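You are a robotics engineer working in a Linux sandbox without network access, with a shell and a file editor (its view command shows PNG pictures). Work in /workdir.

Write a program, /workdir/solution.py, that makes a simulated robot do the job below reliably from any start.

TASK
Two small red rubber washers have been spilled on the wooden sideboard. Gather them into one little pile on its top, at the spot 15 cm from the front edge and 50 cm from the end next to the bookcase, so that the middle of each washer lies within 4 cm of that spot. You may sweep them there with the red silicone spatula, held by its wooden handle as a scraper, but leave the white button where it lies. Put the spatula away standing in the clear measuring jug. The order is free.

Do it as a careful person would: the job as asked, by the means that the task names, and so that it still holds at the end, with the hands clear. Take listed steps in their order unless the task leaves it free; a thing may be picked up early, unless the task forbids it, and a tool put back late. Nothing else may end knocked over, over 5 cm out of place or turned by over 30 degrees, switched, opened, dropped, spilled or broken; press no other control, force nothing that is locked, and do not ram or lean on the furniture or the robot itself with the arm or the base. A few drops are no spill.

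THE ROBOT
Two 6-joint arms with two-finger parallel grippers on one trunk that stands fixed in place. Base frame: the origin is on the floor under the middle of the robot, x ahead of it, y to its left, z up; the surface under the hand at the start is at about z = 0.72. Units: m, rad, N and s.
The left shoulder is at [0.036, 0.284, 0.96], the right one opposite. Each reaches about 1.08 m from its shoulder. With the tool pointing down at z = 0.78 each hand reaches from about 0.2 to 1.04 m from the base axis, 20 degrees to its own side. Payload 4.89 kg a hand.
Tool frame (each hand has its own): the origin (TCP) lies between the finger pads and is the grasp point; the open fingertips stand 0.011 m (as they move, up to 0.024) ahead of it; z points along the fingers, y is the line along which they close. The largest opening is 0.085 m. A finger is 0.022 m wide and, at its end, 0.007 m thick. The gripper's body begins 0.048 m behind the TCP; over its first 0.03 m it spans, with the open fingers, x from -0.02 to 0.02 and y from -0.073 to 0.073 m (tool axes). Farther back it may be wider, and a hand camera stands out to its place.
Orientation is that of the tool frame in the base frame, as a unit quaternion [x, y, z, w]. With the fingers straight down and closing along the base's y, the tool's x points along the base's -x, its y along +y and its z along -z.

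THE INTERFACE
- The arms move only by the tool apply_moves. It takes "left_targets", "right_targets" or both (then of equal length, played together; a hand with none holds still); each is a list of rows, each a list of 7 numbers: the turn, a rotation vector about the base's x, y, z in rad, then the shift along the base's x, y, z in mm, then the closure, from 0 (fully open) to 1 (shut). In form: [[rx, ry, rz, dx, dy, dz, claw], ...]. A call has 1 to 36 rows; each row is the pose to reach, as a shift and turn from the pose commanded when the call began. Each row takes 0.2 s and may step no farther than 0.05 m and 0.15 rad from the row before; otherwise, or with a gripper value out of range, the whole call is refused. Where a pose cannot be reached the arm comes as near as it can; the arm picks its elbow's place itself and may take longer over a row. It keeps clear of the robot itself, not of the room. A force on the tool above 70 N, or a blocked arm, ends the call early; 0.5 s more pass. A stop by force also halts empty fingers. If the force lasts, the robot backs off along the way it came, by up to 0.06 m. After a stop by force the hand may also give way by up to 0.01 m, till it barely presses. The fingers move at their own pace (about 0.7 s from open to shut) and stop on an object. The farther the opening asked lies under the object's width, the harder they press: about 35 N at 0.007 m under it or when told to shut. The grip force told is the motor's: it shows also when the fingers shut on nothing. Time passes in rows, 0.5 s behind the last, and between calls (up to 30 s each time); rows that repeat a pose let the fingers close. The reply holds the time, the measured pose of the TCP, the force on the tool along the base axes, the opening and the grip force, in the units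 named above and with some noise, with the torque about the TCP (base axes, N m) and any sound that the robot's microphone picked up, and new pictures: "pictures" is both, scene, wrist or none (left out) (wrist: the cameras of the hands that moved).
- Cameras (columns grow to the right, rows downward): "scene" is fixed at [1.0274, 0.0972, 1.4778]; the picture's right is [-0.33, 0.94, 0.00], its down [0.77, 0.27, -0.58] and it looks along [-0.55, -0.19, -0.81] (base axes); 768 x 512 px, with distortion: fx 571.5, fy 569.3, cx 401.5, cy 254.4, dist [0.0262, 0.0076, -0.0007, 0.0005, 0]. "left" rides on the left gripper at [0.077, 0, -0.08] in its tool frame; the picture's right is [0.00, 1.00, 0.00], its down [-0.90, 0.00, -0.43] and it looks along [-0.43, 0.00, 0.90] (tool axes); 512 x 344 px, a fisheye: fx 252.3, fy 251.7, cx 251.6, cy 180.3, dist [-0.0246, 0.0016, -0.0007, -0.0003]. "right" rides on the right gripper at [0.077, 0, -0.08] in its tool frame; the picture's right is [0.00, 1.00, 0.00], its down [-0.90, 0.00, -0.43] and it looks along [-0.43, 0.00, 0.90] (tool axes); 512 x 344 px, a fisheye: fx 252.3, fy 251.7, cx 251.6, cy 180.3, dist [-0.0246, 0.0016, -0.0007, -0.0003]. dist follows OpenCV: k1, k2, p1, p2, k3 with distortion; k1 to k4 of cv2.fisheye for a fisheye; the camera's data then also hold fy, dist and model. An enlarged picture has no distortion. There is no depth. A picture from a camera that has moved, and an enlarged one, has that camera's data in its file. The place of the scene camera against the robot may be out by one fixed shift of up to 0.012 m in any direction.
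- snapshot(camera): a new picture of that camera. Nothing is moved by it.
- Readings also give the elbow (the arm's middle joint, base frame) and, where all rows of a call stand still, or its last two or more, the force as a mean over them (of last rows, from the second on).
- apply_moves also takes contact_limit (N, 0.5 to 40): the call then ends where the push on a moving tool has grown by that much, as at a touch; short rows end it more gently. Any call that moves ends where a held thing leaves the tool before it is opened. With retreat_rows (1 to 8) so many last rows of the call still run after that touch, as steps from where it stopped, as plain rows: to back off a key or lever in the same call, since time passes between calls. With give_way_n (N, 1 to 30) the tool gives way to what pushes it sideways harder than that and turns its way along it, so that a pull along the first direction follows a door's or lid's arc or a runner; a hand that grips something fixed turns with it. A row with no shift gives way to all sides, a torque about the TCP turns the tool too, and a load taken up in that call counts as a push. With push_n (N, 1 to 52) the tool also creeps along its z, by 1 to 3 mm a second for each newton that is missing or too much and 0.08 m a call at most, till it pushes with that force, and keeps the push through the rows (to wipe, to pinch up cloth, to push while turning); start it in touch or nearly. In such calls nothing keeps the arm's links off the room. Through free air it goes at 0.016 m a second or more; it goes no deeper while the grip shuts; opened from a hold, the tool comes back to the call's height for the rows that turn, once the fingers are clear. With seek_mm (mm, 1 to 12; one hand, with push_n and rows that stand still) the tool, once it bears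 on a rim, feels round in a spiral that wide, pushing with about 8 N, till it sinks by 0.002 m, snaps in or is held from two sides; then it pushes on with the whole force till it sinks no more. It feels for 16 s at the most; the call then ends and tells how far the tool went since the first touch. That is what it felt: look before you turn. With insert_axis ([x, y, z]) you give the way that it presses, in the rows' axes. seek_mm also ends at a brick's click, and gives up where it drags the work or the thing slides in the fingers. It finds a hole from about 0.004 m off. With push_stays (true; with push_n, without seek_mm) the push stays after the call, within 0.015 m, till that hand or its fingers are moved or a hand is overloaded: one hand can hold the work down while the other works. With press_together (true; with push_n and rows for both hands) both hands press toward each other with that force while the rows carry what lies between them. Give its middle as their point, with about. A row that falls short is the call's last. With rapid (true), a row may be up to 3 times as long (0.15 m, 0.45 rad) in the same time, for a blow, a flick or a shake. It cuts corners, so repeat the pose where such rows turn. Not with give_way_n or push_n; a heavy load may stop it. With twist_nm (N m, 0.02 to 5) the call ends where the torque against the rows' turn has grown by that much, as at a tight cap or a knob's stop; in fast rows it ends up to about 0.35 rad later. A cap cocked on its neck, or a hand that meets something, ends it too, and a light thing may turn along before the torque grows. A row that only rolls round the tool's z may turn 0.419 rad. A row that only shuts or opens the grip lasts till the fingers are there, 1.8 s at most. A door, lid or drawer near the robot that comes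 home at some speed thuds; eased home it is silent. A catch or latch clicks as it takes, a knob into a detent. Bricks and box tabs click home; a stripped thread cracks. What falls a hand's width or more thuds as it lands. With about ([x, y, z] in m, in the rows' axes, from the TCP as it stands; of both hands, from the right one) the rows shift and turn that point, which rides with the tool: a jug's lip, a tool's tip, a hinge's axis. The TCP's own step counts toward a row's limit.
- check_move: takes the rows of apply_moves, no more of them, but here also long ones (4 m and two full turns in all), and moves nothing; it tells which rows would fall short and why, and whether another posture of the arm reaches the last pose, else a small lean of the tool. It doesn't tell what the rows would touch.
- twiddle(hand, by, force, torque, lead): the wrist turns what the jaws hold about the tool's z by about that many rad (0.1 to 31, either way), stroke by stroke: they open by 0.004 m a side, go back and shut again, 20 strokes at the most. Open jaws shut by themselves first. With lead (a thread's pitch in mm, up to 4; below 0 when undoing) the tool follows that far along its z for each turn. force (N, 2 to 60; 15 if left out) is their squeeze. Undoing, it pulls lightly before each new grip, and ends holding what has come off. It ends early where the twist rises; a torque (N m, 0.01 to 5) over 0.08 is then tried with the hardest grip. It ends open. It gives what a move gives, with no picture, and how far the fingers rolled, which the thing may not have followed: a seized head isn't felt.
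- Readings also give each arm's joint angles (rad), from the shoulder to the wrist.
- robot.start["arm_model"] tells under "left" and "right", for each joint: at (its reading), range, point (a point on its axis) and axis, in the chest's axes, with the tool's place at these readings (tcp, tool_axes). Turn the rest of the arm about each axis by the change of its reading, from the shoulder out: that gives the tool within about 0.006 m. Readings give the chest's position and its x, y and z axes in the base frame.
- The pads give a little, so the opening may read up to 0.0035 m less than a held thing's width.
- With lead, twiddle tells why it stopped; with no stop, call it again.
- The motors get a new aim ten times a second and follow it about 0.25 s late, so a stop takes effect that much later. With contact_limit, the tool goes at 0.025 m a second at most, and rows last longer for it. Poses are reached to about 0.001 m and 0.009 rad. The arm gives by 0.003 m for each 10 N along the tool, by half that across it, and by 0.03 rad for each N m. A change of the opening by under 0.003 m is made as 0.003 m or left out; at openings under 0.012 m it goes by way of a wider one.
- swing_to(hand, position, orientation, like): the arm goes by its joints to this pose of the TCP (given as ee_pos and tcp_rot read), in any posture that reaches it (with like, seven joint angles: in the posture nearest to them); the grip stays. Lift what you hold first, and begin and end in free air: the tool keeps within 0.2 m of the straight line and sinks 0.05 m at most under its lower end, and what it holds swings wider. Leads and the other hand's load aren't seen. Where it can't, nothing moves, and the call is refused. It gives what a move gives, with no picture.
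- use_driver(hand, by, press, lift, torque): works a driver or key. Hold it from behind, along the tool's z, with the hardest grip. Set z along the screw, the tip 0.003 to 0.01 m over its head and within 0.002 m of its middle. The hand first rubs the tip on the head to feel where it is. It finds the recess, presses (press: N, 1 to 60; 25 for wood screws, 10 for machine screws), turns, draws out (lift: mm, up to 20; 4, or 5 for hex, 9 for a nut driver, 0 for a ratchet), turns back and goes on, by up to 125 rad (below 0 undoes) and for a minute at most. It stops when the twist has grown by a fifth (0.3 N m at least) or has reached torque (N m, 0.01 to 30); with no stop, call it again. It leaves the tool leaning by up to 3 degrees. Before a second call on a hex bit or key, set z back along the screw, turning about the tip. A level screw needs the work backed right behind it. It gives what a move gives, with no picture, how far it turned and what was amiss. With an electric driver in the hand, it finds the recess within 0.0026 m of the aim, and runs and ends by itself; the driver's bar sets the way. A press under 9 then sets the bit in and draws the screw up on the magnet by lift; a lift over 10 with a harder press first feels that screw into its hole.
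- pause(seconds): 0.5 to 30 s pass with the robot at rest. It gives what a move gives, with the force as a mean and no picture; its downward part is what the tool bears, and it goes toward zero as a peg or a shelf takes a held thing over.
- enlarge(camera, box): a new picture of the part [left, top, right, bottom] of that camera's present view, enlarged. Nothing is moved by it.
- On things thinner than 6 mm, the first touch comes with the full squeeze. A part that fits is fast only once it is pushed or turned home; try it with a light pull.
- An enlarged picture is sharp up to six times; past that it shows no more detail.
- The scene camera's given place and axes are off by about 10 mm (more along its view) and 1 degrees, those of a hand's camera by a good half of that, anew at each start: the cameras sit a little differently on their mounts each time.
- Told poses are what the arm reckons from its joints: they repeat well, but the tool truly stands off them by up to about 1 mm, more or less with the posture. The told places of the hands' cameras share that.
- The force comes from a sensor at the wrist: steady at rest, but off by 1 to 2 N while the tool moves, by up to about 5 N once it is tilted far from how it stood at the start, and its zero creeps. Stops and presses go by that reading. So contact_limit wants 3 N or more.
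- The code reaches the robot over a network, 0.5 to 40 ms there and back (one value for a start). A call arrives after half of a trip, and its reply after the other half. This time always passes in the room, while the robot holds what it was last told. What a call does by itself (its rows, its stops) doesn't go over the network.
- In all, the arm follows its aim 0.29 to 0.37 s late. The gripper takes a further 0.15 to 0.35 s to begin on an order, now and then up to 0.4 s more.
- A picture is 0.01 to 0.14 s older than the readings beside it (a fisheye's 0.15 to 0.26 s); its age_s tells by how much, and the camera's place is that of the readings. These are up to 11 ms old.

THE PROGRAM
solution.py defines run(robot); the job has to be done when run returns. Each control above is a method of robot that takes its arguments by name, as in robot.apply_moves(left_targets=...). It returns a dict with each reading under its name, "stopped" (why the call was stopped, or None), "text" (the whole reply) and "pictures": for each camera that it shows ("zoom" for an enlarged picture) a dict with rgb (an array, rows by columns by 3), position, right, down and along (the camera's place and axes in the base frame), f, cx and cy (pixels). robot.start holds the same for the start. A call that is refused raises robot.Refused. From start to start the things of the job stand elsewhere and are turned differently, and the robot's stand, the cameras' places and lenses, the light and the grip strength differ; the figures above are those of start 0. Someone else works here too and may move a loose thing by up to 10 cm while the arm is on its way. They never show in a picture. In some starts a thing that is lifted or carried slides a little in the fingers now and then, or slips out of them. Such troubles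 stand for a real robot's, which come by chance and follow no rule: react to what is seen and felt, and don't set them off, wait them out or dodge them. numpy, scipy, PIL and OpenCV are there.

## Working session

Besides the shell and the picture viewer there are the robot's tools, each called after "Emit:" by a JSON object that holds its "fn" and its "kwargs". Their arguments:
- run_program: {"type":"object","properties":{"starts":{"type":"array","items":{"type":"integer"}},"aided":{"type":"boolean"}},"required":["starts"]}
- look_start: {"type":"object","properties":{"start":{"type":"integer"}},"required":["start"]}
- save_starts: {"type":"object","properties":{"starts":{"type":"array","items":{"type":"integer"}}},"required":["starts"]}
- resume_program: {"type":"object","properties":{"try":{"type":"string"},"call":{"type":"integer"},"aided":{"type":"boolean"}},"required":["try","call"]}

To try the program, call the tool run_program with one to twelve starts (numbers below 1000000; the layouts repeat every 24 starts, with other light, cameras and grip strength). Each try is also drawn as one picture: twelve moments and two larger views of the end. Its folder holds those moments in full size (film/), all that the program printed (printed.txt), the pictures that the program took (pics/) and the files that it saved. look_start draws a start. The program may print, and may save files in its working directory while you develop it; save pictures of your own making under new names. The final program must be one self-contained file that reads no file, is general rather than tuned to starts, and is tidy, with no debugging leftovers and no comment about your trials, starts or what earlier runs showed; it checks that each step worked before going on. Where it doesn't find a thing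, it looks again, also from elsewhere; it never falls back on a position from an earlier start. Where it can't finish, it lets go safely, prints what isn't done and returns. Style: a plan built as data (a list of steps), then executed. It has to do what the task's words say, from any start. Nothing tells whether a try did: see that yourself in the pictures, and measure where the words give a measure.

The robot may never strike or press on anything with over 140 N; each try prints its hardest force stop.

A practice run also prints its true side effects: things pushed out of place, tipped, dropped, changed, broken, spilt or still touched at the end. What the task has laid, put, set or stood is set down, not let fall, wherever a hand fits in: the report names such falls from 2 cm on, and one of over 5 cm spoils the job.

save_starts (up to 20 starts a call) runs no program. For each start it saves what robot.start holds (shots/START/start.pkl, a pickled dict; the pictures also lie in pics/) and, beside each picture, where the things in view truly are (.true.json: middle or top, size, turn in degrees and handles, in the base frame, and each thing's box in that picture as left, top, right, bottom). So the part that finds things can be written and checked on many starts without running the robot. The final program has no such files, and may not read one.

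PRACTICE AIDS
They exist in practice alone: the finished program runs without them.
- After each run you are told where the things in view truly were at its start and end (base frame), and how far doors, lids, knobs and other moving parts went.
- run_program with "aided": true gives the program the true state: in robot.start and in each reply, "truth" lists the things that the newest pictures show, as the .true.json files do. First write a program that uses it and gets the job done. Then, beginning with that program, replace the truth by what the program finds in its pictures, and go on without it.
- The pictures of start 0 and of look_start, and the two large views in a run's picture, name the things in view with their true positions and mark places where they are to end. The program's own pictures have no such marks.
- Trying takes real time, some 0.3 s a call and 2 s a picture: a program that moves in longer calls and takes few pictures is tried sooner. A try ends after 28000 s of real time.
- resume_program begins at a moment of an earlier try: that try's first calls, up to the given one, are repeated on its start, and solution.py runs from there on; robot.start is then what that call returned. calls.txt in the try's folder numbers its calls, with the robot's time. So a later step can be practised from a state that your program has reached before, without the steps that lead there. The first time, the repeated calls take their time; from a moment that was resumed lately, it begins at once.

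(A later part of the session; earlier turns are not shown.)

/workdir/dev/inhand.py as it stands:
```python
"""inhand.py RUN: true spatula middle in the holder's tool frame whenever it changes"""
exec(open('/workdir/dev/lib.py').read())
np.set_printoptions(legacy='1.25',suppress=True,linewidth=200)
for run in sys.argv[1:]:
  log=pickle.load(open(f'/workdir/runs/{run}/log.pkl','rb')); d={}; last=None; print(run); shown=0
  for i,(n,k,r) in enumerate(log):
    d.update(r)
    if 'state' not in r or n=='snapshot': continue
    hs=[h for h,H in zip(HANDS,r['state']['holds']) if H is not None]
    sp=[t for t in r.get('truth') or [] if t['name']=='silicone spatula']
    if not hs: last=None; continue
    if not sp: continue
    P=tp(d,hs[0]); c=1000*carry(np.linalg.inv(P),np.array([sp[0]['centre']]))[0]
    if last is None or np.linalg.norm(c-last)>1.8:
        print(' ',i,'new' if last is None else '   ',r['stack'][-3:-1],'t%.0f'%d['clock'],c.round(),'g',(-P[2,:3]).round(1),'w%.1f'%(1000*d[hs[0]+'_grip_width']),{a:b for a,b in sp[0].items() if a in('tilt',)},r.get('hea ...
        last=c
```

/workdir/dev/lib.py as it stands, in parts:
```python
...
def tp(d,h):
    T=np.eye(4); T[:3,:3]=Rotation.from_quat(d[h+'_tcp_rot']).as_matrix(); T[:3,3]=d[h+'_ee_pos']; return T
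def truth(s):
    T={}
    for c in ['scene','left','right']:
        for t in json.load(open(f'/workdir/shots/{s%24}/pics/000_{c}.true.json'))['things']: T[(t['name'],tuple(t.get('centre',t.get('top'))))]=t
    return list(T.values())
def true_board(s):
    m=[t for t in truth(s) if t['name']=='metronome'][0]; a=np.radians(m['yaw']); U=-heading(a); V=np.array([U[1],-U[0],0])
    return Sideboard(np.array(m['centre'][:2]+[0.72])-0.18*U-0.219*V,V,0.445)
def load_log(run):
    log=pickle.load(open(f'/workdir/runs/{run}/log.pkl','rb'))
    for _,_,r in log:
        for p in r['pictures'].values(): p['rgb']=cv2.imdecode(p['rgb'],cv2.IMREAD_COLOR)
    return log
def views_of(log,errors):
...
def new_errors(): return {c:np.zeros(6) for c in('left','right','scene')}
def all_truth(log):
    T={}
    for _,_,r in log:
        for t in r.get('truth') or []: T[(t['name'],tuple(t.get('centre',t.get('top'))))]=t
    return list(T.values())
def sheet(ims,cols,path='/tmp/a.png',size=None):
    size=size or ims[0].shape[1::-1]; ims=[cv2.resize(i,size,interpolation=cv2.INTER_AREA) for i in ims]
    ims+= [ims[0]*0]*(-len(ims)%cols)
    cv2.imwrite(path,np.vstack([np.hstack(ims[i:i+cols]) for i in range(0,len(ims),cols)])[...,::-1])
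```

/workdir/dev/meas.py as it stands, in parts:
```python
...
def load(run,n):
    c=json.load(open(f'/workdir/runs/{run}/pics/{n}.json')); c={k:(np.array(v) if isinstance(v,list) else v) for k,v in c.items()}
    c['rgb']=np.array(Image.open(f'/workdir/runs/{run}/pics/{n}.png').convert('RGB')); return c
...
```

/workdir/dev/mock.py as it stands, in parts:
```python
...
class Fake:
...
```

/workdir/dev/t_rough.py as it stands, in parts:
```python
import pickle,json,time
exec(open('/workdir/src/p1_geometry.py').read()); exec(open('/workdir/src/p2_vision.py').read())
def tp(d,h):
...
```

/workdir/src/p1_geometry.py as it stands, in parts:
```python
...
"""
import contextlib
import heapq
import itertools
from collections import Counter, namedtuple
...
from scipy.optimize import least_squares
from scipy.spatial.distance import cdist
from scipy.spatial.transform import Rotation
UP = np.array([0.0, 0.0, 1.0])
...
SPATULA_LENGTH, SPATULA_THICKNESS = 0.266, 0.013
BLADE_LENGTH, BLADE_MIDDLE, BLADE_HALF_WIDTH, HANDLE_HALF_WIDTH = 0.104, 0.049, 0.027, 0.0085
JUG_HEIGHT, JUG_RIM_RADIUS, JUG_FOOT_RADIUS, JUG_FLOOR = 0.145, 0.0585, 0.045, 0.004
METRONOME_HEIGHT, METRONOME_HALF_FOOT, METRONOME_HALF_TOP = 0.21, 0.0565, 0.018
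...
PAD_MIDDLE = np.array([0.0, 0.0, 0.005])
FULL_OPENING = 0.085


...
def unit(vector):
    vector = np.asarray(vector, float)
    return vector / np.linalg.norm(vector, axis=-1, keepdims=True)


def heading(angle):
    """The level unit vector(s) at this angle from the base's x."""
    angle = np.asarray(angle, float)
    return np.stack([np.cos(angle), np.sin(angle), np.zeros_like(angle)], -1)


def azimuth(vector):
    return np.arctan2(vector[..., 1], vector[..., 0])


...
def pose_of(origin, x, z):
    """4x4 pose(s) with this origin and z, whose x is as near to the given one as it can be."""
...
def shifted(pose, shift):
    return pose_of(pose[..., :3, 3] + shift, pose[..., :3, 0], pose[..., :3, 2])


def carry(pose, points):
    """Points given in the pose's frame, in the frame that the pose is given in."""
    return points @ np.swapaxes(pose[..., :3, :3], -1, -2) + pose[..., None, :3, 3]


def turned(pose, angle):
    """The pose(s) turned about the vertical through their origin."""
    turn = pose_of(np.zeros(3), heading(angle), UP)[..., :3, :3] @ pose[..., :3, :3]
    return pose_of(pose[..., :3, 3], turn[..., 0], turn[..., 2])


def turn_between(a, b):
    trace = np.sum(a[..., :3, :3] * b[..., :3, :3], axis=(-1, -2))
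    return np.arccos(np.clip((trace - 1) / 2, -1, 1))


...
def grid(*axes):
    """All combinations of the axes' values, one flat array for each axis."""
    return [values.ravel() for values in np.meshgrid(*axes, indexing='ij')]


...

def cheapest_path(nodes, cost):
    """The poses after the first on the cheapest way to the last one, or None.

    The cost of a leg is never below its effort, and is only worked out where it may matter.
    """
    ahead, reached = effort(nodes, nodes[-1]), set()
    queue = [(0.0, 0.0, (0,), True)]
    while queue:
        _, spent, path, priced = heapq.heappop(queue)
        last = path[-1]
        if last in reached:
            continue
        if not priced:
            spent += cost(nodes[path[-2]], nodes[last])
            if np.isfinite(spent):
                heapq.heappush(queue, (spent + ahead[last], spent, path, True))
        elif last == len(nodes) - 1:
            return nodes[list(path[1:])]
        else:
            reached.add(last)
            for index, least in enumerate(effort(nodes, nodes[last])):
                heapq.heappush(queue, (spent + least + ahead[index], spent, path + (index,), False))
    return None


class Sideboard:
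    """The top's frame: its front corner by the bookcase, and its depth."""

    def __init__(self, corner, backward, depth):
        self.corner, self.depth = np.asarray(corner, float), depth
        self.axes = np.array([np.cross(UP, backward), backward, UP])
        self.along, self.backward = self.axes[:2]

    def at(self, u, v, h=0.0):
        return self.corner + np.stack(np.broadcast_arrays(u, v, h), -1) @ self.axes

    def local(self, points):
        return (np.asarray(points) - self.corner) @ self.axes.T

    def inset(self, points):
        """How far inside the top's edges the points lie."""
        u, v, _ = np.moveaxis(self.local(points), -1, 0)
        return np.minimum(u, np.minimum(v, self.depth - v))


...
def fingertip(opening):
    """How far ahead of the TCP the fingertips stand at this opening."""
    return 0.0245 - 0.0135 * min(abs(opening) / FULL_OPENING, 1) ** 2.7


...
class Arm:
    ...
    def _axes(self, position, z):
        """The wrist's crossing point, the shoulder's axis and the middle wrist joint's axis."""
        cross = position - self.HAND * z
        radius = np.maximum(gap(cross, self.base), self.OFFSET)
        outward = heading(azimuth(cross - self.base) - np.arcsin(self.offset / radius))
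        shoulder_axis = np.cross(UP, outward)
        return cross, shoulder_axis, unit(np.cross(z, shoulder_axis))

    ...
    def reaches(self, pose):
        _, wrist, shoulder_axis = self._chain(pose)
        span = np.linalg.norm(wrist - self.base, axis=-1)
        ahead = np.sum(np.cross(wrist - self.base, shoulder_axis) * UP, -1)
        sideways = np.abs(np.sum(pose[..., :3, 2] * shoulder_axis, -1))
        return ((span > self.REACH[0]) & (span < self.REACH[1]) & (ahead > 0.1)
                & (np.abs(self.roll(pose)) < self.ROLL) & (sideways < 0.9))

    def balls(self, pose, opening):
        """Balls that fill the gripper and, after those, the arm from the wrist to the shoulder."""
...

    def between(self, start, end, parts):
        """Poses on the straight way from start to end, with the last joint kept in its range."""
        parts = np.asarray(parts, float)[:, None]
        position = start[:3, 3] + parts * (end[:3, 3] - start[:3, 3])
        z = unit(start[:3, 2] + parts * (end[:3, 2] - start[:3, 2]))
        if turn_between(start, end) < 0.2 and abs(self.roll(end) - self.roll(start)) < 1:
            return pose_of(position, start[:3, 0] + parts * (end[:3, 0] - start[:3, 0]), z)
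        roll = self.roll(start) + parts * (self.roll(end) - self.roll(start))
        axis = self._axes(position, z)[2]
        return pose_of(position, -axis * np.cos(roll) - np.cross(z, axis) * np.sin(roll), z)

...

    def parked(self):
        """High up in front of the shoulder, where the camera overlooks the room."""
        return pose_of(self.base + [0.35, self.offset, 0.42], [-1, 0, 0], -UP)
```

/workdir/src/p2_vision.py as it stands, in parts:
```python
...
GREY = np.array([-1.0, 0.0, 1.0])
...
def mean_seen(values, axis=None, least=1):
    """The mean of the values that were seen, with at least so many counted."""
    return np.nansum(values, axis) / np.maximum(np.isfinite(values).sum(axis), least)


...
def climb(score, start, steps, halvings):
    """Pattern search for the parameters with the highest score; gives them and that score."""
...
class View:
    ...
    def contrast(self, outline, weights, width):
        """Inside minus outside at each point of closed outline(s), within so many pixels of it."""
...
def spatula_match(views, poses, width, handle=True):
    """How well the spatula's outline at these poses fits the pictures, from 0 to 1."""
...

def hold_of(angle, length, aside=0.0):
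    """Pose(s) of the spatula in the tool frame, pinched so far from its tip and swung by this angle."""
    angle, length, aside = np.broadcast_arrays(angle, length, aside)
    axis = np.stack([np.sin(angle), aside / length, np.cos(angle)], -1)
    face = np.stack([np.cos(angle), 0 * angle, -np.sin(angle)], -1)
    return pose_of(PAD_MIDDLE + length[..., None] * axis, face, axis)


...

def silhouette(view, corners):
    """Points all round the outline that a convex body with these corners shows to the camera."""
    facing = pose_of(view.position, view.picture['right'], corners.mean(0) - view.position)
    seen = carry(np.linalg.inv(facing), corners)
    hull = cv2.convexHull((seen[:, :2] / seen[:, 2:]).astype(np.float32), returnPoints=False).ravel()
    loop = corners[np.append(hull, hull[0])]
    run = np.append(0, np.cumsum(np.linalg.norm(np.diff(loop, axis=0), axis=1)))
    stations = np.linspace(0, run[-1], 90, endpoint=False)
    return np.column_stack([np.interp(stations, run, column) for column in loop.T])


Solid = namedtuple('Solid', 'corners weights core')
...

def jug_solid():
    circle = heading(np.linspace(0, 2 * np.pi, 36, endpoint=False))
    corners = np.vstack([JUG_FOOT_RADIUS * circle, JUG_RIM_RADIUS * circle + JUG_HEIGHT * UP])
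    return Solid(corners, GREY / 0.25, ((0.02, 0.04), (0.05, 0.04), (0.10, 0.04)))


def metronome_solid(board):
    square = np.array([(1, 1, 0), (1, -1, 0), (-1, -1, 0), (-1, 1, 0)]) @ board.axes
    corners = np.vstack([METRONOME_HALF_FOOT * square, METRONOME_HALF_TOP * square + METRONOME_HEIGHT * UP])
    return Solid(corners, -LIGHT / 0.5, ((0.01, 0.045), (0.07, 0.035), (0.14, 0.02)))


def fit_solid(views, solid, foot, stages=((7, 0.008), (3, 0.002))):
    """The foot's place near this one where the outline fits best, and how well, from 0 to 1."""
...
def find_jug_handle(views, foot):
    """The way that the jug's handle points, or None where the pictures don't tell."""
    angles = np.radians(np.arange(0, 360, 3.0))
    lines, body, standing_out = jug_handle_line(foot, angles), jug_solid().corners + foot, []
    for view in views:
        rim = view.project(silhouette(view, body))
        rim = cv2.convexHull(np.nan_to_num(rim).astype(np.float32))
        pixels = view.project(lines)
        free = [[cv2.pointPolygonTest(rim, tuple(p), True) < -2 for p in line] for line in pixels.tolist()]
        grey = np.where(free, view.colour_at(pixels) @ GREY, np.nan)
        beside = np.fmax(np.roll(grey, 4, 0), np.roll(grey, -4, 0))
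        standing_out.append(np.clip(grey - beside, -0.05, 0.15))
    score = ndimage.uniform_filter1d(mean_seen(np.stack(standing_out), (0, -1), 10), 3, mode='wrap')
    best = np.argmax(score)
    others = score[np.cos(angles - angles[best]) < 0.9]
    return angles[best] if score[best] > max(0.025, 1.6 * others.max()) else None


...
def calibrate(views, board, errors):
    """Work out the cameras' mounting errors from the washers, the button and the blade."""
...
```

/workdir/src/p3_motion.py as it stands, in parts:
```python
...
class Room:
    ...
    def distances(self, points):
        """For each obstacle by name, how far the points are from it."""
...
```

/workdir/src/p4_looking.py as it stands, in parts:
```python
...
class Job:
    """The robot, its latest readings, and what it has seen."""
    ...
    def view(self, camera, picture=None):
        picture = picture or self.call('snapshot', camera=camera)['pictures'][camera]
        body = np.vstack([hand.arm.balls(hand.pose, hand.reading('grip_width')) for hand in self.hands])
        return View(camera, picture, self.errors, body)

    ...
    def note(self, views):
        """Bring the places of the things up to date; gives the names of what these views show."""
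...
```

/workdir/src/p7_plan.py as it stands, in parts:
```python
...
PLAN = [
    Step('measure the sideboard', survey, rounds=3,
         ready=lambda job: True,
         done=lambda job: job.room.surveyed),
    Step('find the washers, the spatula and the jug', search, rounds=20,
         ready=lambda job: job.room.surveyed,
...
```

```bash
cd /workdir && ls runs | tr '\n' ' '; for r in runs/00[3-9]*; do echo $r $(tail -1 $r/calls.txt | cut -c1-60) $(wc -l < $r/printed.txt); done; cat runs/006*/printed.txt | cut -c1-200 | head -50
```

```text
002_start1 004_start0 005_start0 006_start13 007_start15 008_start15 009_start15 010_start0 010_start1 010_start10 010_start12 010_start16 010_start21 010_start22 010_start23 010_start3 010_start8 011_start0 011_start10 011_start13 runs/004_start0 8 1.9 s apply_moves 10
runs/005_start0 12 32.8 s apply_moves 7
runs/006_start13 72 124.2 s apply_moves 101
runs/007_start15 142 279.8 s apply_moves 17
runs/008_start15 71 129.9 s apply_moves 28
runs/009_start15 248 426.5 s apply_moves 51
reach 0.456 roll -165 err [ 0.2  0.3 -0.9] F [2.3, -2.2, 1.3] w 0.0432 None
reach 0.479 roll -165 err [ 0.5 -0.1  0.2] F [2.7, -1.8, 0.9] w 0.0432 None
stopped stopped in row 19 (left hand): the force on the tool changed by as much as was asked; the commanded pose now lies on the row's line, as far along as the tool got
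reach 0.493 roll -165 err [ 0.1 -0.2  8.3] F [1.9, -1.9, 2.1] w 0.0432 stopped in row 19 (left hand): the force on the tool changed by as much as was asked; the commanded pose now lies on the row's li
touch dz -0.0016999999999999238
reach 0.489 roll -165 err [ 0.3 -0.1  0. ] F [1.7, -1.8, 1.1] w 0.0432 None
0.0163 35.3 [1.8, -1.9, 1.3]
tip in tool [ 0.10150677 -0.00090552  0.21219566]
reach 0.476 roll -165 err [0.  0.2 0. ] F [2.2, -1.9, 1.0] w 0.0173 None
    {'name': 'tap washer', 'centre': [0.353, -0.402, 0.722], 'yaw': 130.0, 'tilt': 0, 'foot_top_z': [0.72, 0.724]}
    {'name': 'tap washer', 'centre': [0.628, -0.13, 0.722], 'yaw': 93.0, 'tilt': 0, 'foot_top_z': [0.72, 0.724]}
    {'name': 'silicone spatula', 'centre': [0.732, -0.072, 0.764], 'yaw': -44.0, 'tilt': 1, 'foot_top_z': [0.756, 0.772], 'handles': [[0.697, -0.038, 0.765]]}
    {'name': 'water jug', 'top': [0.938, 0.104, 0.724], 'yaw': -115.0}
reach 0.456 roll -165 err [-0.1  0.2 -0.1] F [2.1, -2.1, 0.0] w 0.0173 None
reach 0.633 roll -36 err [ 0.4  0.3 -0.3] F [1.5, 0.0, 0.3] w 0.0168 None
reach 0.602 roll -36 err [-0.3 -0.3  0.1] F [1.5, 0.2, 1.4] w 0.0175 None
    {'name': 'tap washer', 'centre': [0.353, -0.402, 0.722], 'yaw': 130.0, 'tilt': 0, 'foot_top_z': [0.72, 0.724]}
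    {'name': 'tap washer', 'centre': [0.628, -0.13, 0.722], 'yaw': 93.0, 'tilt': 0, 'foot_top_z': [0.72, 0.724]}
    {'name': 'silicone spatula', 'centre': [0.608, -0.129, 0.865], 'yaw': 6.0, 'tilt': 93, 'foot_top_z': [0.732, 0.999], 'handles': [[0.605, -0.129, 0.914]]}
    {'name': 'water jug', 'top': [0.938, 0.104, 0.724], 'yaw': -115.0}
stopped stopped in row 12 (left hand): the force on the tool changed by as much as was asked; the commanded pose now lies on the row's line, as far along as the tool got
reach 0.596 roll -36 err [-0.2  0.2 11.6] F [1.4, 0.4, 3.1] w 0.0180 stopped in row 12 (left hand): the force on the tool changed by as much as was asked; the commanded pose now lies on the row's line
tip touch dz 0.0035887555434932494 
reach 0.599 roll -36 err [ 0.6 -0.3 -0.1] F [1.2, -0.1, 1.1] w 0.0180 None
   mean F [1.1, -0.2, 0.8]
reach 0.599 roll -36 err [-0.4 -0.1 -0. ] F [1.6, -0.4, 1.1] w 0.0180 None
   mean F [2.0, -0.2, 1.2]
reach 0.600 roll -36 err [-0.6  0.3  0.1] F [1.7, 0.0, 0.6] w 0.0180 None
   mean F [1.7, 0.1, 0.6]
reach 0.600 roll -36 err [ 0.5 -0.4  0.2] F [1.0, 0.3, 1.2] w 0.0180 None
   mean F [1.2, 0.7, 1.3]
reach 0.665 roll -31 err [ 0.3 -0.   0. ] F [1.6, -0.2, 0.9] w 0.0180 None
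    {'name': 'tap washer', 'centre': [0.353, -0.402, 0.722], 'yaw': 130.0, 'tilt': 0, 'foot_top_z': [0.72, 0.724]}
    {'name': 'tap washer', 'centre': [0.628, -0.131, 0.722], 'yaw': 92.0, 'tilt': 0, 'foot_top_z': [0.72, 0.724]}
    {'name': 'silicone spatula', 'centre': [0.708, -0.132, 0.859], 'yaw': -1.0, 'tilt': 93, 'foot_top_z': [0.725, 0.992], 'handles': [[0.705, -0.132, 0.908]]}
    {'name': 'water jug', 'top': [0.938, 0.104, 0.724], 'yaw': -115.0}
reach 0.697 roll -31 err [-0.   0.2 -0.2] F [1.1, -0.1, 1.3] w 0.0180 None
reach 0.779 roll 80 err [ 0.7 -0.3 -0.2] F [1.0, -2.5, -1.1] w 0.0175 None
reach 0.750 roll 80 err [-0.4 -0.   0.1] F [-0.7, -1.8, -0.9] w 0.0175 None
    {'name': 'tap washer', 'centre': [0.353, -0.402, 0.722], 'yaw': 130.0, 'tilt': 0, 'foot_top_z': [0.72, 0.724]}
    {'name': 'tap washer', 'centre': [0.628, -0.131, 0.722], 'yaw': 92.0, 'tilt': 0, 'foot_top_z': [0.72, 0.724]}
    {'name': 'silicone spatula', 'centre': [0.332, -0.423, 0.865], 'yaw': -134.0, 'tilt': 93, 'foot_top_z': [0.732, 0.998], 'handles': [[0.334, -0.421, 0.914]]}
    {'name': 'water jug', 'top': [0.938, 0.104, 0.724], 'yaw': -115.0}
stopped stopped in row 16 (left hand): the force on the tool changed by as much as was asked; the commanded pose now lies on the row's line, as far along as the tool got
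reach 0.745 roll 80 err [0.2 0.7 7.9] F [1.1, -0.8, -0.1] w 0.0175 stopped in row 16 (left hand): the force on the tool changed by as much as was asked; the commanded pose now lies on the row's line, 
tip touch dz -0.00011124445650678716 
reach 0.747 roll 80 err [-0.2 -0.1 -0.2] F [0.0, -1.4, -0.8] w 0.0175 None
   mean F [-0.2, -1.8, -0.9]
reach 0.747 roll 80 err [-0.2 -0.  -0.1] F [-0.2, -1.4, -1.5] w 0.0175 None
   mean F [0.0, -1.4, -1.6]
```

```bash
cd /workdir && export OMP_NUM_THREADS=1
cat > /tmp/q.py <<'E'
exec(open('/workdir/dev/lib.py').read())
for s in range(24):
    t=[t for t in truth(s) if 'spatula' in t['name']][0]; print(s,t['tilt'],t['foot_top_z'],end=' | ')
print()
for run in('011_start13','011_start0','011_start10'):
  log=pickle.load(open(f'/workdir/runs/{run}/log.pkl','rb')); last=None; print(run)
  for i,(n,k,r) in enumerate(log):
    sp=[t for t in r.get('truth') or [] if t['name']=='silicone spatula']
    if sp and (sp[0]['tilt']<15):
        x=(sp[0]['tilt'],sp[0]['foot_top_z'])
        if x!=last: print(i,(r['stack'] or ['-'])[-2:][0][:8],x[0],[round(1000*z-720) for z in x[1]],end=' | ')
        last=x
  print()
E
python3 /tmp/q.py; python3 dev/show.py 011_start10 17 34 60
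```

```text
0 0 [0.72, 0.733] | 1 0 [0.72, 0.733] | 2 0 [0.72, 0.733] | 3 0 [0.72, 0.733] | 4 0 [0.72, 0.733] | 5 0 [0.72, 0.733] | 6 0 [0.72, 0.733] | 7 0 [0.72, 0.733] | 8 0 [0.72, 0.733] | 9 0 [0.72, 0.733] | 10 0 [0.72, 0.733] | 11 0 [0.72, 0.733] | 12 0 [0.72, 0.733] | 13 0 [0.72, 0.733] | 14 0 [0.72, 0.733] | 15 0 [0.72, 0.733] | 16 0 [0.72, 0.733] | 17 0 [0.72, 0.733] | 18 0 [0.72, 0.733] | 19 0 [0.72, 0.733] | 20 0 [0.72, 0.733] | 21 0 [0.72, 0.733] | 22 0 [0.72, 0.733] | 23 0 [0.72, 0.733] | 
011_start13
0 - 0 [0, 13] | 23 pick_up 0 [50, 63] | 24 travel 1 [49, 64] | 25 lay_down 1 [24, 39] | 26 lay_down 1 [-1, 15] | 27 lay_down 8 [-4, 17] | 39 pick_up 8 [46, 66] | 40 travel 8 [81, 102] | 87 make_str 7 [-4, 19] | 88 recover 8 [-4, 17] | 98 pick_up 8 [46, 66] | 99 travel 8 [45, 67] | 100 lay_down 8 [21, 43] | 101 lay_down 8 [-4, 17] | 114 pick_up 8 [46, 67] | 115 travel 8 [39, 60] | 128 travel 9 [-4, 27] | 129 recover 8 [-4, 17] | 140 pick_up 8 [46, 67] | 141 travel 9 [46, 68] | 142 lay_down 8 [21, 42] | 143 lay_down 9 [-4, 17] | 144 lay_down 0 [0, 13] | 155 pick_up 1 [0, 13] | 156 pick_up 1 [-3, 15] | 157 recover 0 [0, 14] | 169 pick_up 1 [48, 63] | 170 travel 1 [41, 56] | 
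011_start0
0 - 0 [0, 13] | 23 pick_up 3 [-3, 16] | 24 pick_up 3 [46, 65] | 25 travel 3 [48, 64] | 26 lay_down 3 [23, 39] | 27 lay_down 3 [-2, 15] | 28 lay_down 0 [0, 13] | 40 pick_up 4 [-2, 15] | 41 pick_up 4 [47, 64] | 42 travel 4 [83, 100] | 
011_start10
0 - 0 [0, 13] | 24 pick_up 2 [-2, 15] | 25 recover 0 [0, 13] | 32 pick_up 0 [0, 14] | 33 recover 0 [0, 13] | 40 pick_up 3 [-2, 15] | 41 recover 0 [0, 13] | 48 pick_up 1 [-1, 15] | 49 recover 0 [0, 13] | 56 pick_up 1 [-1, 14] | 57 recover 0 [0, 13] | 64 pick_up 2 [-1, 15] | 65 recover 0 [0, 13] | 72 pick_up 1 [-1, 14] | 73 recover 0 [0, 13] | 80 pick_up 2 [-1, 15] | 81 recover 0 [0, 13] | 88 pick_up 1 [-1, 14] | 89 recover 0 [-1, 14] | 90 recover 0 [0, 13] | 97 pick_up 3 [-2, 15] | 98 recover 0 [0, 13] | 106 pick_up 2 [-1, 14] | 107 recover 0 [0, 13] | 114 pick_up 2 [-1, 14] | 115 recover 0 [0, 13] | 
17 take_spat>pick_up>travel>park l t39 [ 542 -365  660]  w85 F1 
18 take_spat>pick_up>travel r t43 [434  70 372]  w80 F1 
19 take_spat>pick_up>travel r t46 [688 269 124]  w80 F1 
20 take_spat>pick_up>look r 
22 take_spat>pick_up r t49 [687 273  54]  w80 F2 
23 take_spat>pick_up r t51 [688 273  24]  w80 F1 
24 take_spat>pick_up>open_to r t54 [687 273  26]  w26 F5 
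25 recover>open_to r t56 [687 273  26]  w80 F1 
26 recover r t58 [688 273  65]  w80 F1 
27 take_spat>pick_up>travel r t60 [687 273 124]  w80 F1 
28 take_spat>pick_up>look r 
30 take_spat>pick_up r t62 [690 274  54]  w80 F1 
31 take_spat>pick_up r t64 [690 274  25]  w80 F1 
32 take_spat>pick_up>open_to r t66 [690 274  26]  w26 F4 
33 recover>open_to r t68 [690 274  24]  w80 F2 
34 recover r t70 [689 274  65]  w80 F1 
```

```bash
cd /workdir && export OMP_NUM_THREADS=1
cat > /tmp/q.py <<'E'
exec(open('/workdir/dev/mock.py').read().split("if __name__")[0])
np.set_printoptions(legacy='1.25',suppress=True,linewidth=200)
F=Fake(10); job=Job(F); r=job.room; r.board=F.board; r.surveyed=True; job.note([]); r.spatula=F.spatula
b=r.board
print('tip',b.local(r.spatula[:3,3]).round(3),'end',b.local(carry(r.spatula,np.array([[0,0,-.266]]))[0]).round(3),'jug',b.local(r.jug).round(3),np.degrees(r.jug_handle-azimuth(b.along)),[b.local(w).round(2) for w in r.washers.values()], 'bases',b.local(job.left.arm.base).round(2),b.local(job.right.arm.base).round(2))
for hand in job.hands:
  out=[]
  for L in (0.115,0.125,0.145,0.17):
    for ang in list(range(30,151,15))+list(range(-150,-29,15)):
      for tw in (0,-10,10,-20,20,-30,30):
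       for side in (0,-12,12):
        angle=np.radians(ang); hold=hold_of(angle,L); face=np.sign(angle)*hold[:3,0]
        rise=(fingertip(.017)-PAD_MIDDLE[2])*abs(np.sin(angle))+0.011*abs(np.cos(angle))+0.001-SPATULA_THICKNESS/2
        hold=pose_of(hold[:3,3]-rise*face,face,hold[:3,2])
        tool=turned(r.spatula@np.linalg.inv(hold),np.radians(tw))
        if side: continue
        if hand.arm.reaches(tool) and hand.arm.reaches(shifted(tool,.04*UP)):
            d={k:(v-B[...,3]).min() for B in [hand.balls(tool,opening=.045)] for k,v in r.distances(B[...,:3]).items() if k not in('spatula','sideboard')}
            k=min(d,key=d.get); out.append((round(d[k]*1000),k,L,ang,tw))
  print(hand.name,sorted(out,key=lambda o:-o[0])[:12]); print('   untwisted',sorted([o for o in out if o[4]==0],key=lambda o:-o[0])[:6])
E
python3 /tmp/q.py
```

```text
tip [0.63  0.283 0.006] end [0.891 0.227 0.006] jug [1.014 0.096 0.   ] -100.00000000000001 [array([0.39, 0.1 , 0.  ]), array([0.53, 0.11, 0.  ])] bases [ 0.39 -0.71  0.24] [-0.2  -0.11  0.24]
left []
   untwisted []
right [(32, 'metronome', 0.115, 120, -30), (32, 'metronome', 0.115, -120, -30), (27, 'metronome', 0.115, 120, -20), (27, 'metronome', 0.115, 135, -30), (27, 'metronome', 0.115, -135, -30), (27, 'metronome', 0.115, -120, -20), (26, 'metronome', 0.125, 135, -30), (26, 'metronome', 0.125, -135, -30), (15, 'metronome', 0.115, 135, -20), (15, 'metronome', 0.115, -135, -20), (15, 'metronome', 0.125, 120, -30), (15, 'metronome', 0.125, -120, -30)]
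   untwisted [(-3, 'metronome', 0.115, 135, 0), (-3, 'metronome', 0.115, -135, 0), (-5, 'metronome', 0.125, 135, 0), (-5, 'metronome', 0.125, -135, 0), (-33, 'metronome', 0.115, 150, 0), (-33, 'metronome', 0.115, -150, 0)]
```

View /workdir/runs/011_start10/film/01_44s.png

```text
The path /workdir/runs/011_start10/film/01_44s.png does not exist. Please provide a valid path.
```

```bash
cd /workdir && export OMP_NUM_THREADS=1 && python3 dev/show.py 011_start0 41 100 14 | cut -c1-110; cat runs/011_start0/printed.txt | sort | uniq -c
```

```text
41 take_spat>pick_up l t90 [376 -51  58] tip[275 152  57] w17 F4 
42 sweep>look_at>travel l t91 [424 -38  93] tip[323 165  92] w16 F4 
43 sweep>look_at>look l mid true [41. -0. 87.] est [40.  2. 94.]
45 sweep>make_stro>travel l t100 [426 -21 275] tip[263  61 125] w16 F4 
46 sweep>make_stro>travel l t105 [430   1 283] tip[452 -21  50] w16 F2 
47 sweep>make_stro>travel l t109 [431  17 257] tip[452  54  25] w17 F1 
48 sweep>make_stro l t111 [432  18 239] tip[454  56   7] w17 F1 
49 sweep>make_stro l t116 [432  17 224] tip[452  54  -8] w17 F1 stopped in row
50 sweep>make_stro l t117 [431  18 225] tip[451  55  -7] w17 F0 
51 sweep>make_stro l t122 [481 102 224] tip[503 140  -7] w17 F1 
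52 sweep>make_stro l t124 [475  93 260] tip[499 130  28] w17 F1 
53 sweep>look_at>travel l t126 [359 120 298] tip[379 213  83] w17 F1 
54 sweep>look_at>look l mid true [39. -0. 87.] est [40.  2. 94.]
56 sweep>look_at>travel l t133 [409 127 293] tip[480  65  77] w17 F0 
57 sweep>look_at>travel l t137 [457 132 288] tip[372  88  73] w17 F1 
58 sweep>look_at>travel l t141 [499 139 283] tip[471 231  68] w17 F1 
59 sweep>look_at>look l mid true [39.  0. 87.] est [38.  1. 85.]
61 sweep>make_stro>travel l t150 [397  98 306] tip[359  -7 111] w17 F1 
62 sweep>make_stro>travel l t155 [297  58 246] tip[334  76  24] w17 F1 
63 sweep>make_stro l t157 [298  58 229] tip[335  75   7] w17 F1 
64 sweep>make_stro l t160 [298  57 225] tip[336  74   3] w17 F1 stopped in row
65 sweep>make_stro l t161 [298  59 226] tip[334  77   4] w17 F1 
66 sweep>make_stro l t165 [373  93 226] tip[410 111   4] w18 F1 
67 sweep>make_stro l t167 [364  89 261] tip[401 107  39] w17 F1 
68 sweep>look_at>travel l t170 [272  85 299] tip[295 178  94] w17 F1 
69 sweep>look_at>look l mid true [37.  0. 88.] est [36.  1. 85.]
71 sweep>make_stro>travel l t174 [354  92 246] tip[393 108  25] w17 F1 
72 sweep>make_stro l t176 [353  92 229] tip[391 108   7] w17 F1 
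73 sweep>make_stro l t178 [353  92 225] tip[392 107   3] w17 F1 stopped in row
74 sweep>make_stro l t179 [354  93 226] tip[391 110   4] w17 F0 
75 sweep>make_stro l t184 [434 124 225] tip[472 139   3] w17 F1 
76 sweep>make_stro l t186 [425 120 261] tip[462 135  39] w17 F1 
77 sweep>look_at>travel l t189 [335 113 298] tip[357 200  91] w17 F1 
78 sweep>look_at>look l mid true [37.  1. 88.] est [36.  1. 86.]
80 stand_in_>travel l t197 [420  78 397] tip[480   7 190] w17 F1 
81 stand_in_>travel l t202 [509  41 426] tip[418  24 219] w17 F1 
82 stand_in_>travel l t206 [580   8 389] tip[594  83 175] w17 F1 
83 stand_in_>look l mid true [37. -0. 89.] est [36.  0. 86.]
85 search>go_to_out>travel l t213 [528   4 378] tip[437   1 171] w17 F1 
86 search>go_to_out>travel l t217 [479   0 329] tip[480 -89 121] w17 F1 
87 search>look l mid true [36.  0. 88.] est [37.  0. 88.]
89 stand_in_>travel l t222 [566   3 389] tip[601  73 175] w17 F3 
90 stand_in_>look l mid true [36. -0. 88.] est [37.  1. 88.]
92 recover l t225 [565   4 429] tip[602  74 215] w17 F3 
93 search>go_to_out>travel l t229 [419  79 330] tip[335  44 120] w17 F1 
94 search>look l mid true [37.  0. 88.] est [37.  1. 87.]
96 stand_in_>travel l t233 [519  57 389] tip[595  83 175] w17 F3 
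97 stand_in_>look l mid true [36. -0. 88.] est [38.  1. 89.]
99 recover l t236 [520  56 428] tip[596  83 214] w17 F4 
100 search>go_to_out>travel l t242 [293 -58 331] tip[ 330 -143  121] w17 F1 
      1 Done: the washers lie at the spot
      1 Not done: the hands are clear
      1 Not done: the spatula stands in the jug
      3 Trying to let go of the spatula: there is no free way for the left arm.
      8 Trying to stand the spatula in the jug: the jug is not where it was.
```

```bash
cd /workdir && export OMP_NUM_THREADS=1
cat > /tmp/q.py <<'E'
exec(open('/workdir/dev/lib.py').read())
log=load_log('011_start0')
ims=[log[i][2]['pictures']['left']['rgb'] for i in (83,90,54,69)]
sheet(ims,2)
E
python3 /tmp/q.py
```

```text
(no output)
```

View /tmp/a.png

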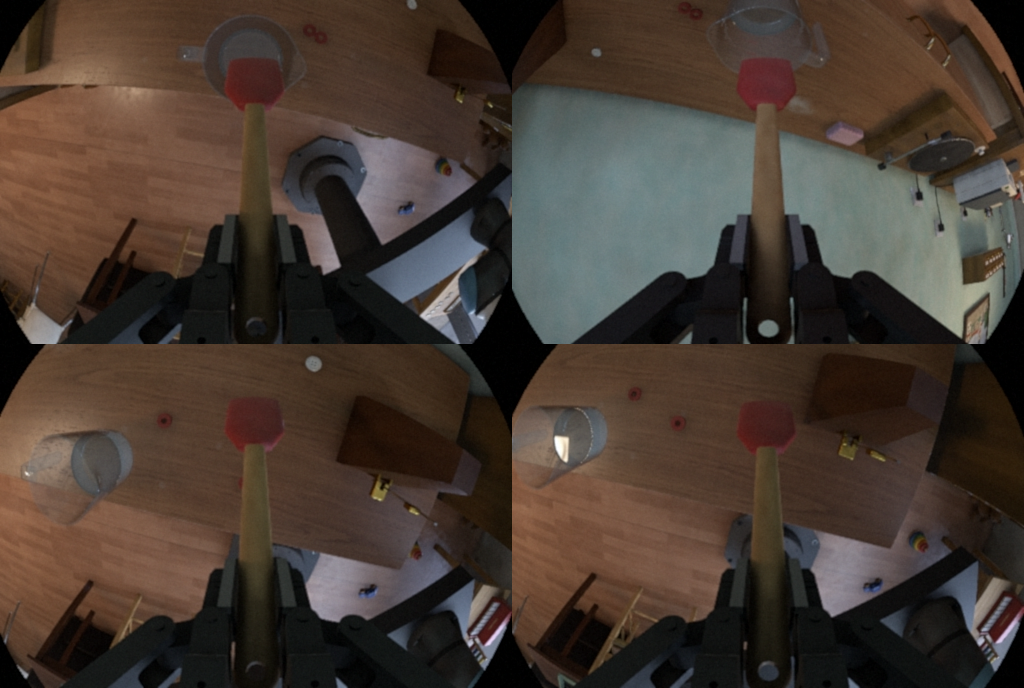

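```bash
cd /workdir && export OMP_NUM_THREADS=1
cat > /tmp/q.py <<'E'
exec(open('/workdir/dev/lib.py').read())
np.set_printoptions(legacy='1.25',suppress=True,linewidth=200,precision=2)
circle = heading(np.linspace(0, 2 * np.pi, 36, endpoint=False))
def solid(h): return Solid(np.vstack([JUG_FOOT_RADIUS*circle,np.interp(h,(0,JUG_HEIGHT),(JUG_FOOT_RADIUS,JUG_RIM_RADIUS))*circle+h*UP]),GREY/.25,None)
def m(view,s,foot,w=3):
    c=np.clip(view.contrast(silhouette(view,foot+s.corners),s.weights,w),-.3,1); return mean_seen(c,None,70),np.isfinite(c).mean()
for run in ['010_start%d'%n for n in (0,1,3,8,10,12,16,21,22,23)]:
    log=load_log(run); E=new_errors(); V=views_of(log,E); b=true_board(int(run.split('start')[1])); V=V[3:]
    calibrate(V,b,E); j=[t for t in all_truth(log) if 'jug' in t['name']][0]; foot=np.array(j['top'][:2]+[.72])
    V=[v for v in V if m(v,solid(.055),foot)[1]>.8]
    print(run,len(V),np.array([fit_solid(V,solid(h),foot,((3,.002),))[1] for h in (.03,.04,.045,.05,.055,.06,.07,.08,.145)]))
E
python3 /tmp/q.py
```

```text
010_start0 9 [0.47 0.57 0.67 0.77 0.78 0.72 0.57 0.55 0.64]
010_start1 7 [0.48 0.61 0.71 0.79 0.8  0.75 0.63 0.58 0.71]
010_start3 4 [0.56 0.65 0.73 0.83 0.87 0.86 0.78 0.69 0.78]
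010_start8 5 [0.58 0.65 0.67 0.79 0.85 0.84 0.69 0.66 0.75]
010_start10 4 [0.51 0.58 0.62 0.69 0.73 0.73 0.65 0.64 0.73]
010_start12 6 [0.55 0.61 0.7  0.81 0.81 0.72 0.63 0.62 0.69]Traceback (most recent call last):
  File "/tmp/q.py", line 9, in <module>
    calibrate(V,b,E); j=[t for t in all_truth(log) if 'jug' in t['name']][0]; foot=np.array(j['top'][:2]+[.72])
                                                                                            ~^^^^^^^
KeyError: 'top'
```

```bash
cd /workdir && export OMP_NUM_THREADS=1 && cat > /tmp/q.py <<'E'
exec(open('/workdir/dev/lib.py').read())
np.set_printoptions(legacy='1.25',suppress=True,linewidth=200,precision=2)
circle = heading(np.linspace(0, 2 * np.pi, 36, endpoint=False))
def solid(h): return Solid(np.vstack([JUG_FOOT_RADIUS*circle,np.interp(h,(0,JUG_HEIGHT),(JUG_FOOT_RADIUS,JUG_RIM_RADIUS))*circle+h*UP]),GREY/.25,None)
def m(view,s,foot,w=3):
    c=np.clip(view.contrast(silhouette(view,foot+s.corners),s.weights,w),-.3,1); return mean_seen(c,None,70),np.isfinite(c).mean()
for run,calls in (('011_start0',(43,54,69,83,87,90,97)),('011_start13',(41,52,55,64,126))):
    log=load_log(run); E=log[40][2]['state']['errors']; V=views_of(log,E)
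    j=[t for t in all_truth(log) if 'jug' in t['name'] and 'top' in t][0]; foot=np.array(j['top'][:2]+[.72])
    for c in calls:
        vs=[v for v in V if v.call in(c,c+1)]; out=[]
        for h in (.054,.145):
            f,k=fit_solid(vs,solid(h),foot); out+=['h%.2f'%h,'%.2f'%k,(1000*(f-foot)[:2]).round(),[np.array(m(v,solid(h),f)) for v in vs]]
        print(c,*out)
E
python3 /tmp/q.py | sed 's/array//g'
```

```text
43 h0.05 0.63 [-1. -1.] [([0.69, 0.71]), ([0.54, 1.  ])] h0.14 0.46 [-2. -4.] [([0.44, 0.46]), ([0.33, 1.  ])]
54 h0.05 0.71 [ 0. -1.] [([0.82, 1.  ]), ([0.6, 1. ])] h0.14 0.48 [-3. -5.] [([0.62, 1.  ]), ([0.34, 1.  ])]
69 h0.05 0.70 [ 1. -1.] [([0.78, 1.  ]), ([0.62, 1.  ])] h0.14 0.54 [-3. -5.] [([0.73, 0.71]), ([0.35, 1.  ])]
83 h0.05 0.62 [2. 1.] [([0.59, 1.  ]), ([0.66, 1.  ])] h0.14 0.38 [ 3. -1.] [([0.42, 1.  ]), ([0.35, 1.  ])]
87 h0.05 0.68 [-2.  2.] [([0.82, 1.  ]), ([0.54, 1.  ])] h0.14 0.46 [-1. -3.] [([0.59, 1.  ]), ([0.32, 1.  ])]
90 h0.05 0.71 [2. 1.] [([0.49, 0.5 ]), ([0.68, 1.  ])] h0.14 0.39 [4. 0.] [([0.38, 0.69]), ([0.36, 1.  ])]
97 h0.05 0.71 [2. 1.] [([0.48, 0.48]), ([0.67, 1.  ])] h0.14 0.40 [5. 1.] [([0.39, 0.67]), ([0.37, 1.  ])]
41 h0.05 0.85 [-4.  0.] [([0.82, 0.82]), ([0.88, 1.  ])] h0.14 0.76 [ 0. -2.] [([0.52, 0.49]), ([0.72, 1.  ])]
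52 h0.05 0.83 [-6.  4.] [([0., 0.]), ([0.83, 0.68])] h0.14 0.59 [-5.  2.] [([0., 0.]), ([0.59, 0.54])]
55 h0.05 0.91 [-3.  2.] [([0., 0.]), ([0.91, 1.  ])] h0.14 0.73 [ 0. -3.] [([0., 0.]), ([0.73, 1.  ])]
64 h0.05 0.91 [-3.  2.] [([0., 0.]), ([0.91, 1.  ])] h0.14 0.73 [ 0. -3.] [([0., 0.]), ([0.73, 1.  ])]
126 h0.05 0.91 [-3.  2.] [([0., 0.]), ([0.91, 1.  ])] h0.14 0.73 [ 1. -2.] [([0., 0.]), ([0.73, 1.  ])]
```

```bash
cd /workdir && export OMP_NUM_THREADS=1 && cp -r src src_v1 && cat > /tmp/ed.py <<'E'
import re
def sub(path, old, new, count=1):
    s=open(path).read(); assert s.count(old)>=1,(path,old[:60]); open(path,'w').write(s.replace(old,new,count))
def between(path, a, b, new):
    s=open(path).read(); i=s.index(a); j=s.index(b,i) if b else len(s); open(path,'w').write(s[:i]+new+s[j:])
E
cp /tmp/ed.py dev/ed.py
cat > /tmp/e1.py <<'E'
exec(open('/workdir/dev/ed.py').read())
P='/workdir/src/p1_geometry.py'
sub(P,'import contextlib\nimport heapq\n','import contextlib\nimport functools\n')
sub(P,'from scipy.spatial.distance','from scipy.sparse.csgraph import dijkstra\nfrom scipy.spatial.distance')
sub(P,'JUG_HEIGHT, JUG_RIM_RADIUS, JUG_FOOT_RADIUS, JUG_FLOOR = 0.145, 0.0585, 0.045, 0.004','JUG_HEIGHT, JUG_RIM_RADIUS, JUG_FOOT_RADIUS, JUG_FLOOR, JUG_WATER = 0.145, 0.0585, 0.045, 0.004, 0.054')
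sub(P,'FULL_OPENING = 0.085\n','FULL_OPENING, HANDLE_OPENING = 0.085, 0.046\n')
between(P,'def cheapest_path','class Sideboard','''def cheapest_path(costs, is_free):
    """The nodes after the first on the cheapest way to the last one that has only free legs, or None."""
    is_free, costs = functools.cache(is_free), costs.copy()
    while True:
        totals, before = dijkstra(costs, indices=0, return_predecessors=True)
        if np.isinf(totals[-1]):
            return None
        path = [len(costs) - 1]
        while path[0] != 0:
            path.insert(0, before[path[0]])
        blocked = next((leg for leg in zip(path, path[1:]) if not is_free(*leg)), None)
        if blocked is None:
            return path[1:]
        costs[blocked] = np.inf


''')
between(P,'    def between(self','    def parked','''    def toil(self, start, end):
        """The length of the way between poses, with its turning counted by the time that it takes."""
        turning = np.maximum(turn_between(start, end), np.abs(self.roll(end) - self.roll(start)) - 0.5)
        return np.linalg.norm(end[..., :3, 3] - start[..., :3, 3], axis=-1) + 0.3 * turning

    def between(self, start, end, parts, pivot):
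        """Poses on the way where the tool's pivot point goes straight and the last joint stays in range."""
        def blend(first, last):
            return first + np.multiply.outer(parts, last - first)

        position, z = blend(start[:3, 3], end[:3, 3]), unit(blend(start[:3, 2], end[:3, 2]))
        x = blend(start[:3, 0], end[:3, 0])
        if self.toil(start, end) > np.linalg.norm(end[:3, 3] - start[:3, 3]) + 0.1:
            roll, axis = blend(self.roll(start), self.roll(end))[:, None], self._axes(position, z)[2]
            x = -axis * np.cos(roll) - np.cross(z, axis) * np.sin(roll)
        poses = pose_of(position, x, z)
        return shifted(poses, blend(start[:3, :3] @ pivot, end[:3, :3] @ pivot) - poses[:, :3, :3] @ pivot)

    def way(self, start, end, pivot, shift, turn):
        """That way after its start, in equal steps of at most this shift and turn."""
        poses = self.between(start, end, np.linspace(0, 1, 13), pivot)
        shifts = np.linalg.norm(np.diff(poses[:, :3, 3], axis=0), axis=1)
        count = np.ceil(max(12 * shifts.max() / shift, 12 * turn_between(poses[1:], poses[:-1]).max() / turn, 1))
        return self.between(start, end, np.arange(1, count + 1) / count, pivot)

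''')
P='/workdir/src/p2_vision.py'
between(P,'def hold_of','def silhouette','''def hold_of(angle, length, aside=0.0, roll=0.0):
    """Pose(s) of the spatula in the tool frame, pinched so far from its tip and swung by this angle."""
    angle, length, aside, roll = np.broadcast_arrays(angle, length, aside, roll)
    axis = np.stack([np.sin(angle), aside / length, np.cos(angle)], -1)
    face = np.stack([np.cos(angle), np.tan(roll), -np.sin(angle)], -1)
    return pose_of(PAD_MIDDLE + length[..., None] * axis, face, axis)


def held_length(hold):
    return np.linalg.norm(hold[:3, 3] - PAD_MIDDLE)


def find_hold(view, tool, length):
    """The held spatula's pose in the tool frame, from the blade's outline, or None.

    The picture tells little about the length, which is kept unless another one fits clearly better.
    """
    def score(trials, width):
        match = spatula_match([view], tool @ hold_of(*trials.T), width, handle=False)
        return match - 8 * np.abs(trials[:, 1] - length)

    starts = np.column_stack(grid(np.radians(np.arange(-15, 55, 1.5)), length, np.arange(-2, 3) * 0.005, 0))
    best = starts[np.argmax(score(starts, 6))]
    best, match = climb(lambda trials: score(trials, 2), best, (0.01, 0.008, 0.002, 0.06), 3)
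    return hold_of(*best) if match > 0.3 else None


''')
between(P,'def jug_solid','def metronome_solid','''def jug_corners(height):
    """Points round the jug's foot, and round its wall at this height."""
    circle = heading(np.linspace(0, 2 * np.pi, 36, endpoint=False))
    radius = np.interp(height, (0, JUG_HEIGHT), (JUG_FOOT_RADIUS, JUG_RIM_RADIUS))
    return np.vstack([JUG_FOOT_RADIUS * circle, radius * circle + height * UP])


def jug_solid():
    """The part with the water in it, which shows better than the clear wall above it."""
    return Solid(jug_corners(JUG_WATER), GREY / 0.25, ((0.02, 0.04), (0.05, 0.04), (0.10, 0.04)))


''')
sub(P,'jug_solid().corners + foot','jug_corners(JUG_HEIGHT) + foot')
E
python3 /tmp/e1.py
cat > /tmp/q.py <<'E'
exec(open('/workdir/dev/lib.py').read())
np.set_printoptions(legacy='1.25',suppress=True,linewidth=200,precision=2)
for run in ('011_start0','011_start13'):
    log=load_log(run); E=log[40][2]['state']['errors']; V=views_of(log,E)
    for v in V:
        if v.camera=='left' and v.call>0 and log[v.call][2]['state']['holds'][0] is not None and v.call<(100 if run[-1]=='0' else 200):
            P=tp(v.reply,'left'); sp=[t for t in v.reply['truth'] if 'silicone' in t['name']]
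            c=carry(np.linalg.inv(P),np.array([sp[0]['centre']]))[0] if sp else np.zeros(3)
            out=[]
            for L in (0.222,0.205):
                t=time.time(); H=find_hold(v,P,L); out+=[(1000*(H[:3,3]-.133*H[:3,2])).round(),'L%.0f r%.1f'%(1000*held_length(H),np.degrees(np.arcsin(H[1,0]))),'m%.2f'%spatula_match([v],P@H,2,False)]
            print(v.call,(1000*c).round(),*out,'%.2fs'%(time.time()-t))
E
python3 /tmp/q.py
```

```text
Traceback (most recent call last):
  File "/tmp/q.py", line 11, in <module>
    t=time.time(); H=find_hold(v,P,L); out+=[(1000*(H[:3,3]-.133*H[:3,2])).round(),'L%.0f r%.1f'%(1000*held_length(H),np.degrees(np.arcsin(H[1,0]))),'m%.2f'%spatula_match([v],P@H,2,False)]
                                                    ~^^^^^^
TypeError: 'NoneType' object is not subscriptable
```

```bash
cd /workdir && export OMP_NUM_THREADS=1 && sed -i 's/if match > 0.3 else None/if match > HOLD_MIN else None/' src/p2_vision.py && sed -i 's/^exec(open(.\/workdir\/dev\/lib.py.).read())/&\nHOLD_MIN=-1/' /tmp/q.py && python3 /tmp/q.py; sed -i 's/if match > HOLD_MIN else None/if match > 0.3 else None/' src/p2_vision.py
```

```text
43 [41. -0. 87.] [40.  1. 84.] L222 r2.1 m0.39 [37.  3. 72.] L209 r4.3 m0.27 0.06s
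54 [39. -0. 87.] [38.  1. 86.] L222 r1.7 m0.39 [37.  1. 81.] L218 r2.1 m0.38 0.04s
59 [39.  0. 87.] [38.  1. 86.] L222 r1.3 m0.40 [37.  1. 82.] L218 r1.3 m0.39 0.06s
69 [37.  0. 88.] [36.  1. 86.] L222 r2.1 m0.42 [35.  1. 82.] L218 r1.7 m0.41 0.10s
78 [37.  1. 88.] [36.  1. 86.] L222 r2.6 m0.41 [35.  1. 82.] L218 r2.6 m0.39 0.07s
83 [37. -0. 89.] [36.  0. 86.] L222 r1.7 m0.41 [35.  0. 83.] L219 r1.3 m0.40 0.05s
87 [36.  0. 88.] [37.  0. 86.] L222 r1.3 m0.51 [37.  0. 85.] L221 r1.7 m0.50 0.05s
90 [36. -0. 88.] [37.  1. 86.] L222 r0.9 m0.61 [37.  1. 86.] L222 r1.3 m0.61 0.05s
94 [37.  0. 88.] [37.  1. 86.] L222 r2.1 m0.57 [31.  0. 70.] L205 r-18.0 m0.37 0.05s
97 [36. -0. 88.] [37.  1. 87.] L223 r1.7 m0.58 [37.  1. 87.] L223 r2.1 m0.58 0.05s
41 [40. -0. 86.] [40.  0. 85.] L222 r5.6 m0.48 [39.  0. 83.] L220 r5.2 m0.47 0.05s
52 [35. -0. 86.] [35.  0. 87.] L222 r1.3 m0.42 [34.  0. 82.] L217 r0.9 m0.43 0.04s
55 [35.  0. 86.] [35.  0. 87.] L222 r3.4 m0.46 [34.  0. 81.] L216 r2.1 m0.46 0.04s
64 [30.  0. 86.] [31.  0. 88.] L221 r1.3 m0.52 [29.  0. 80.] L213 r0.9 m0.52 0.04s
73 [29. -0. 86.] [29.  0. 89.] L222 r1.3 m0.42 [29.  0. 80.] L213 r0.9 m0.40 0.05s
81 [30.  1. 86.] [30.  0. 86.] L219 r1.3 m0.44 [29.  0. 80.] L213 r0.4 m0.44 0.04s
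116 [41.  0. 85.] [40.  0. 84.] L222 r6.4 m0.47 [36. -1. 71.] L208 r-0.9 m0.32 0.05s
126 [29.  0. 83.] [28.  0. 84.] L217 r0.4 m0.43 [27.  1. 78.] L211 r0.4 m0.44 0.04s
171 [40. -0. 85.] [39.  0. 89.] L225 r-4.7 m0.49 [35. -1. 70.] L207 r-8.6 m0.35 0.04s
182 [34. -0. 85.] [34.  0. 83.] L218 r0.0 m0.55 [33.  0. 79.] L214 r-0.4 m0.55 0.05s
```

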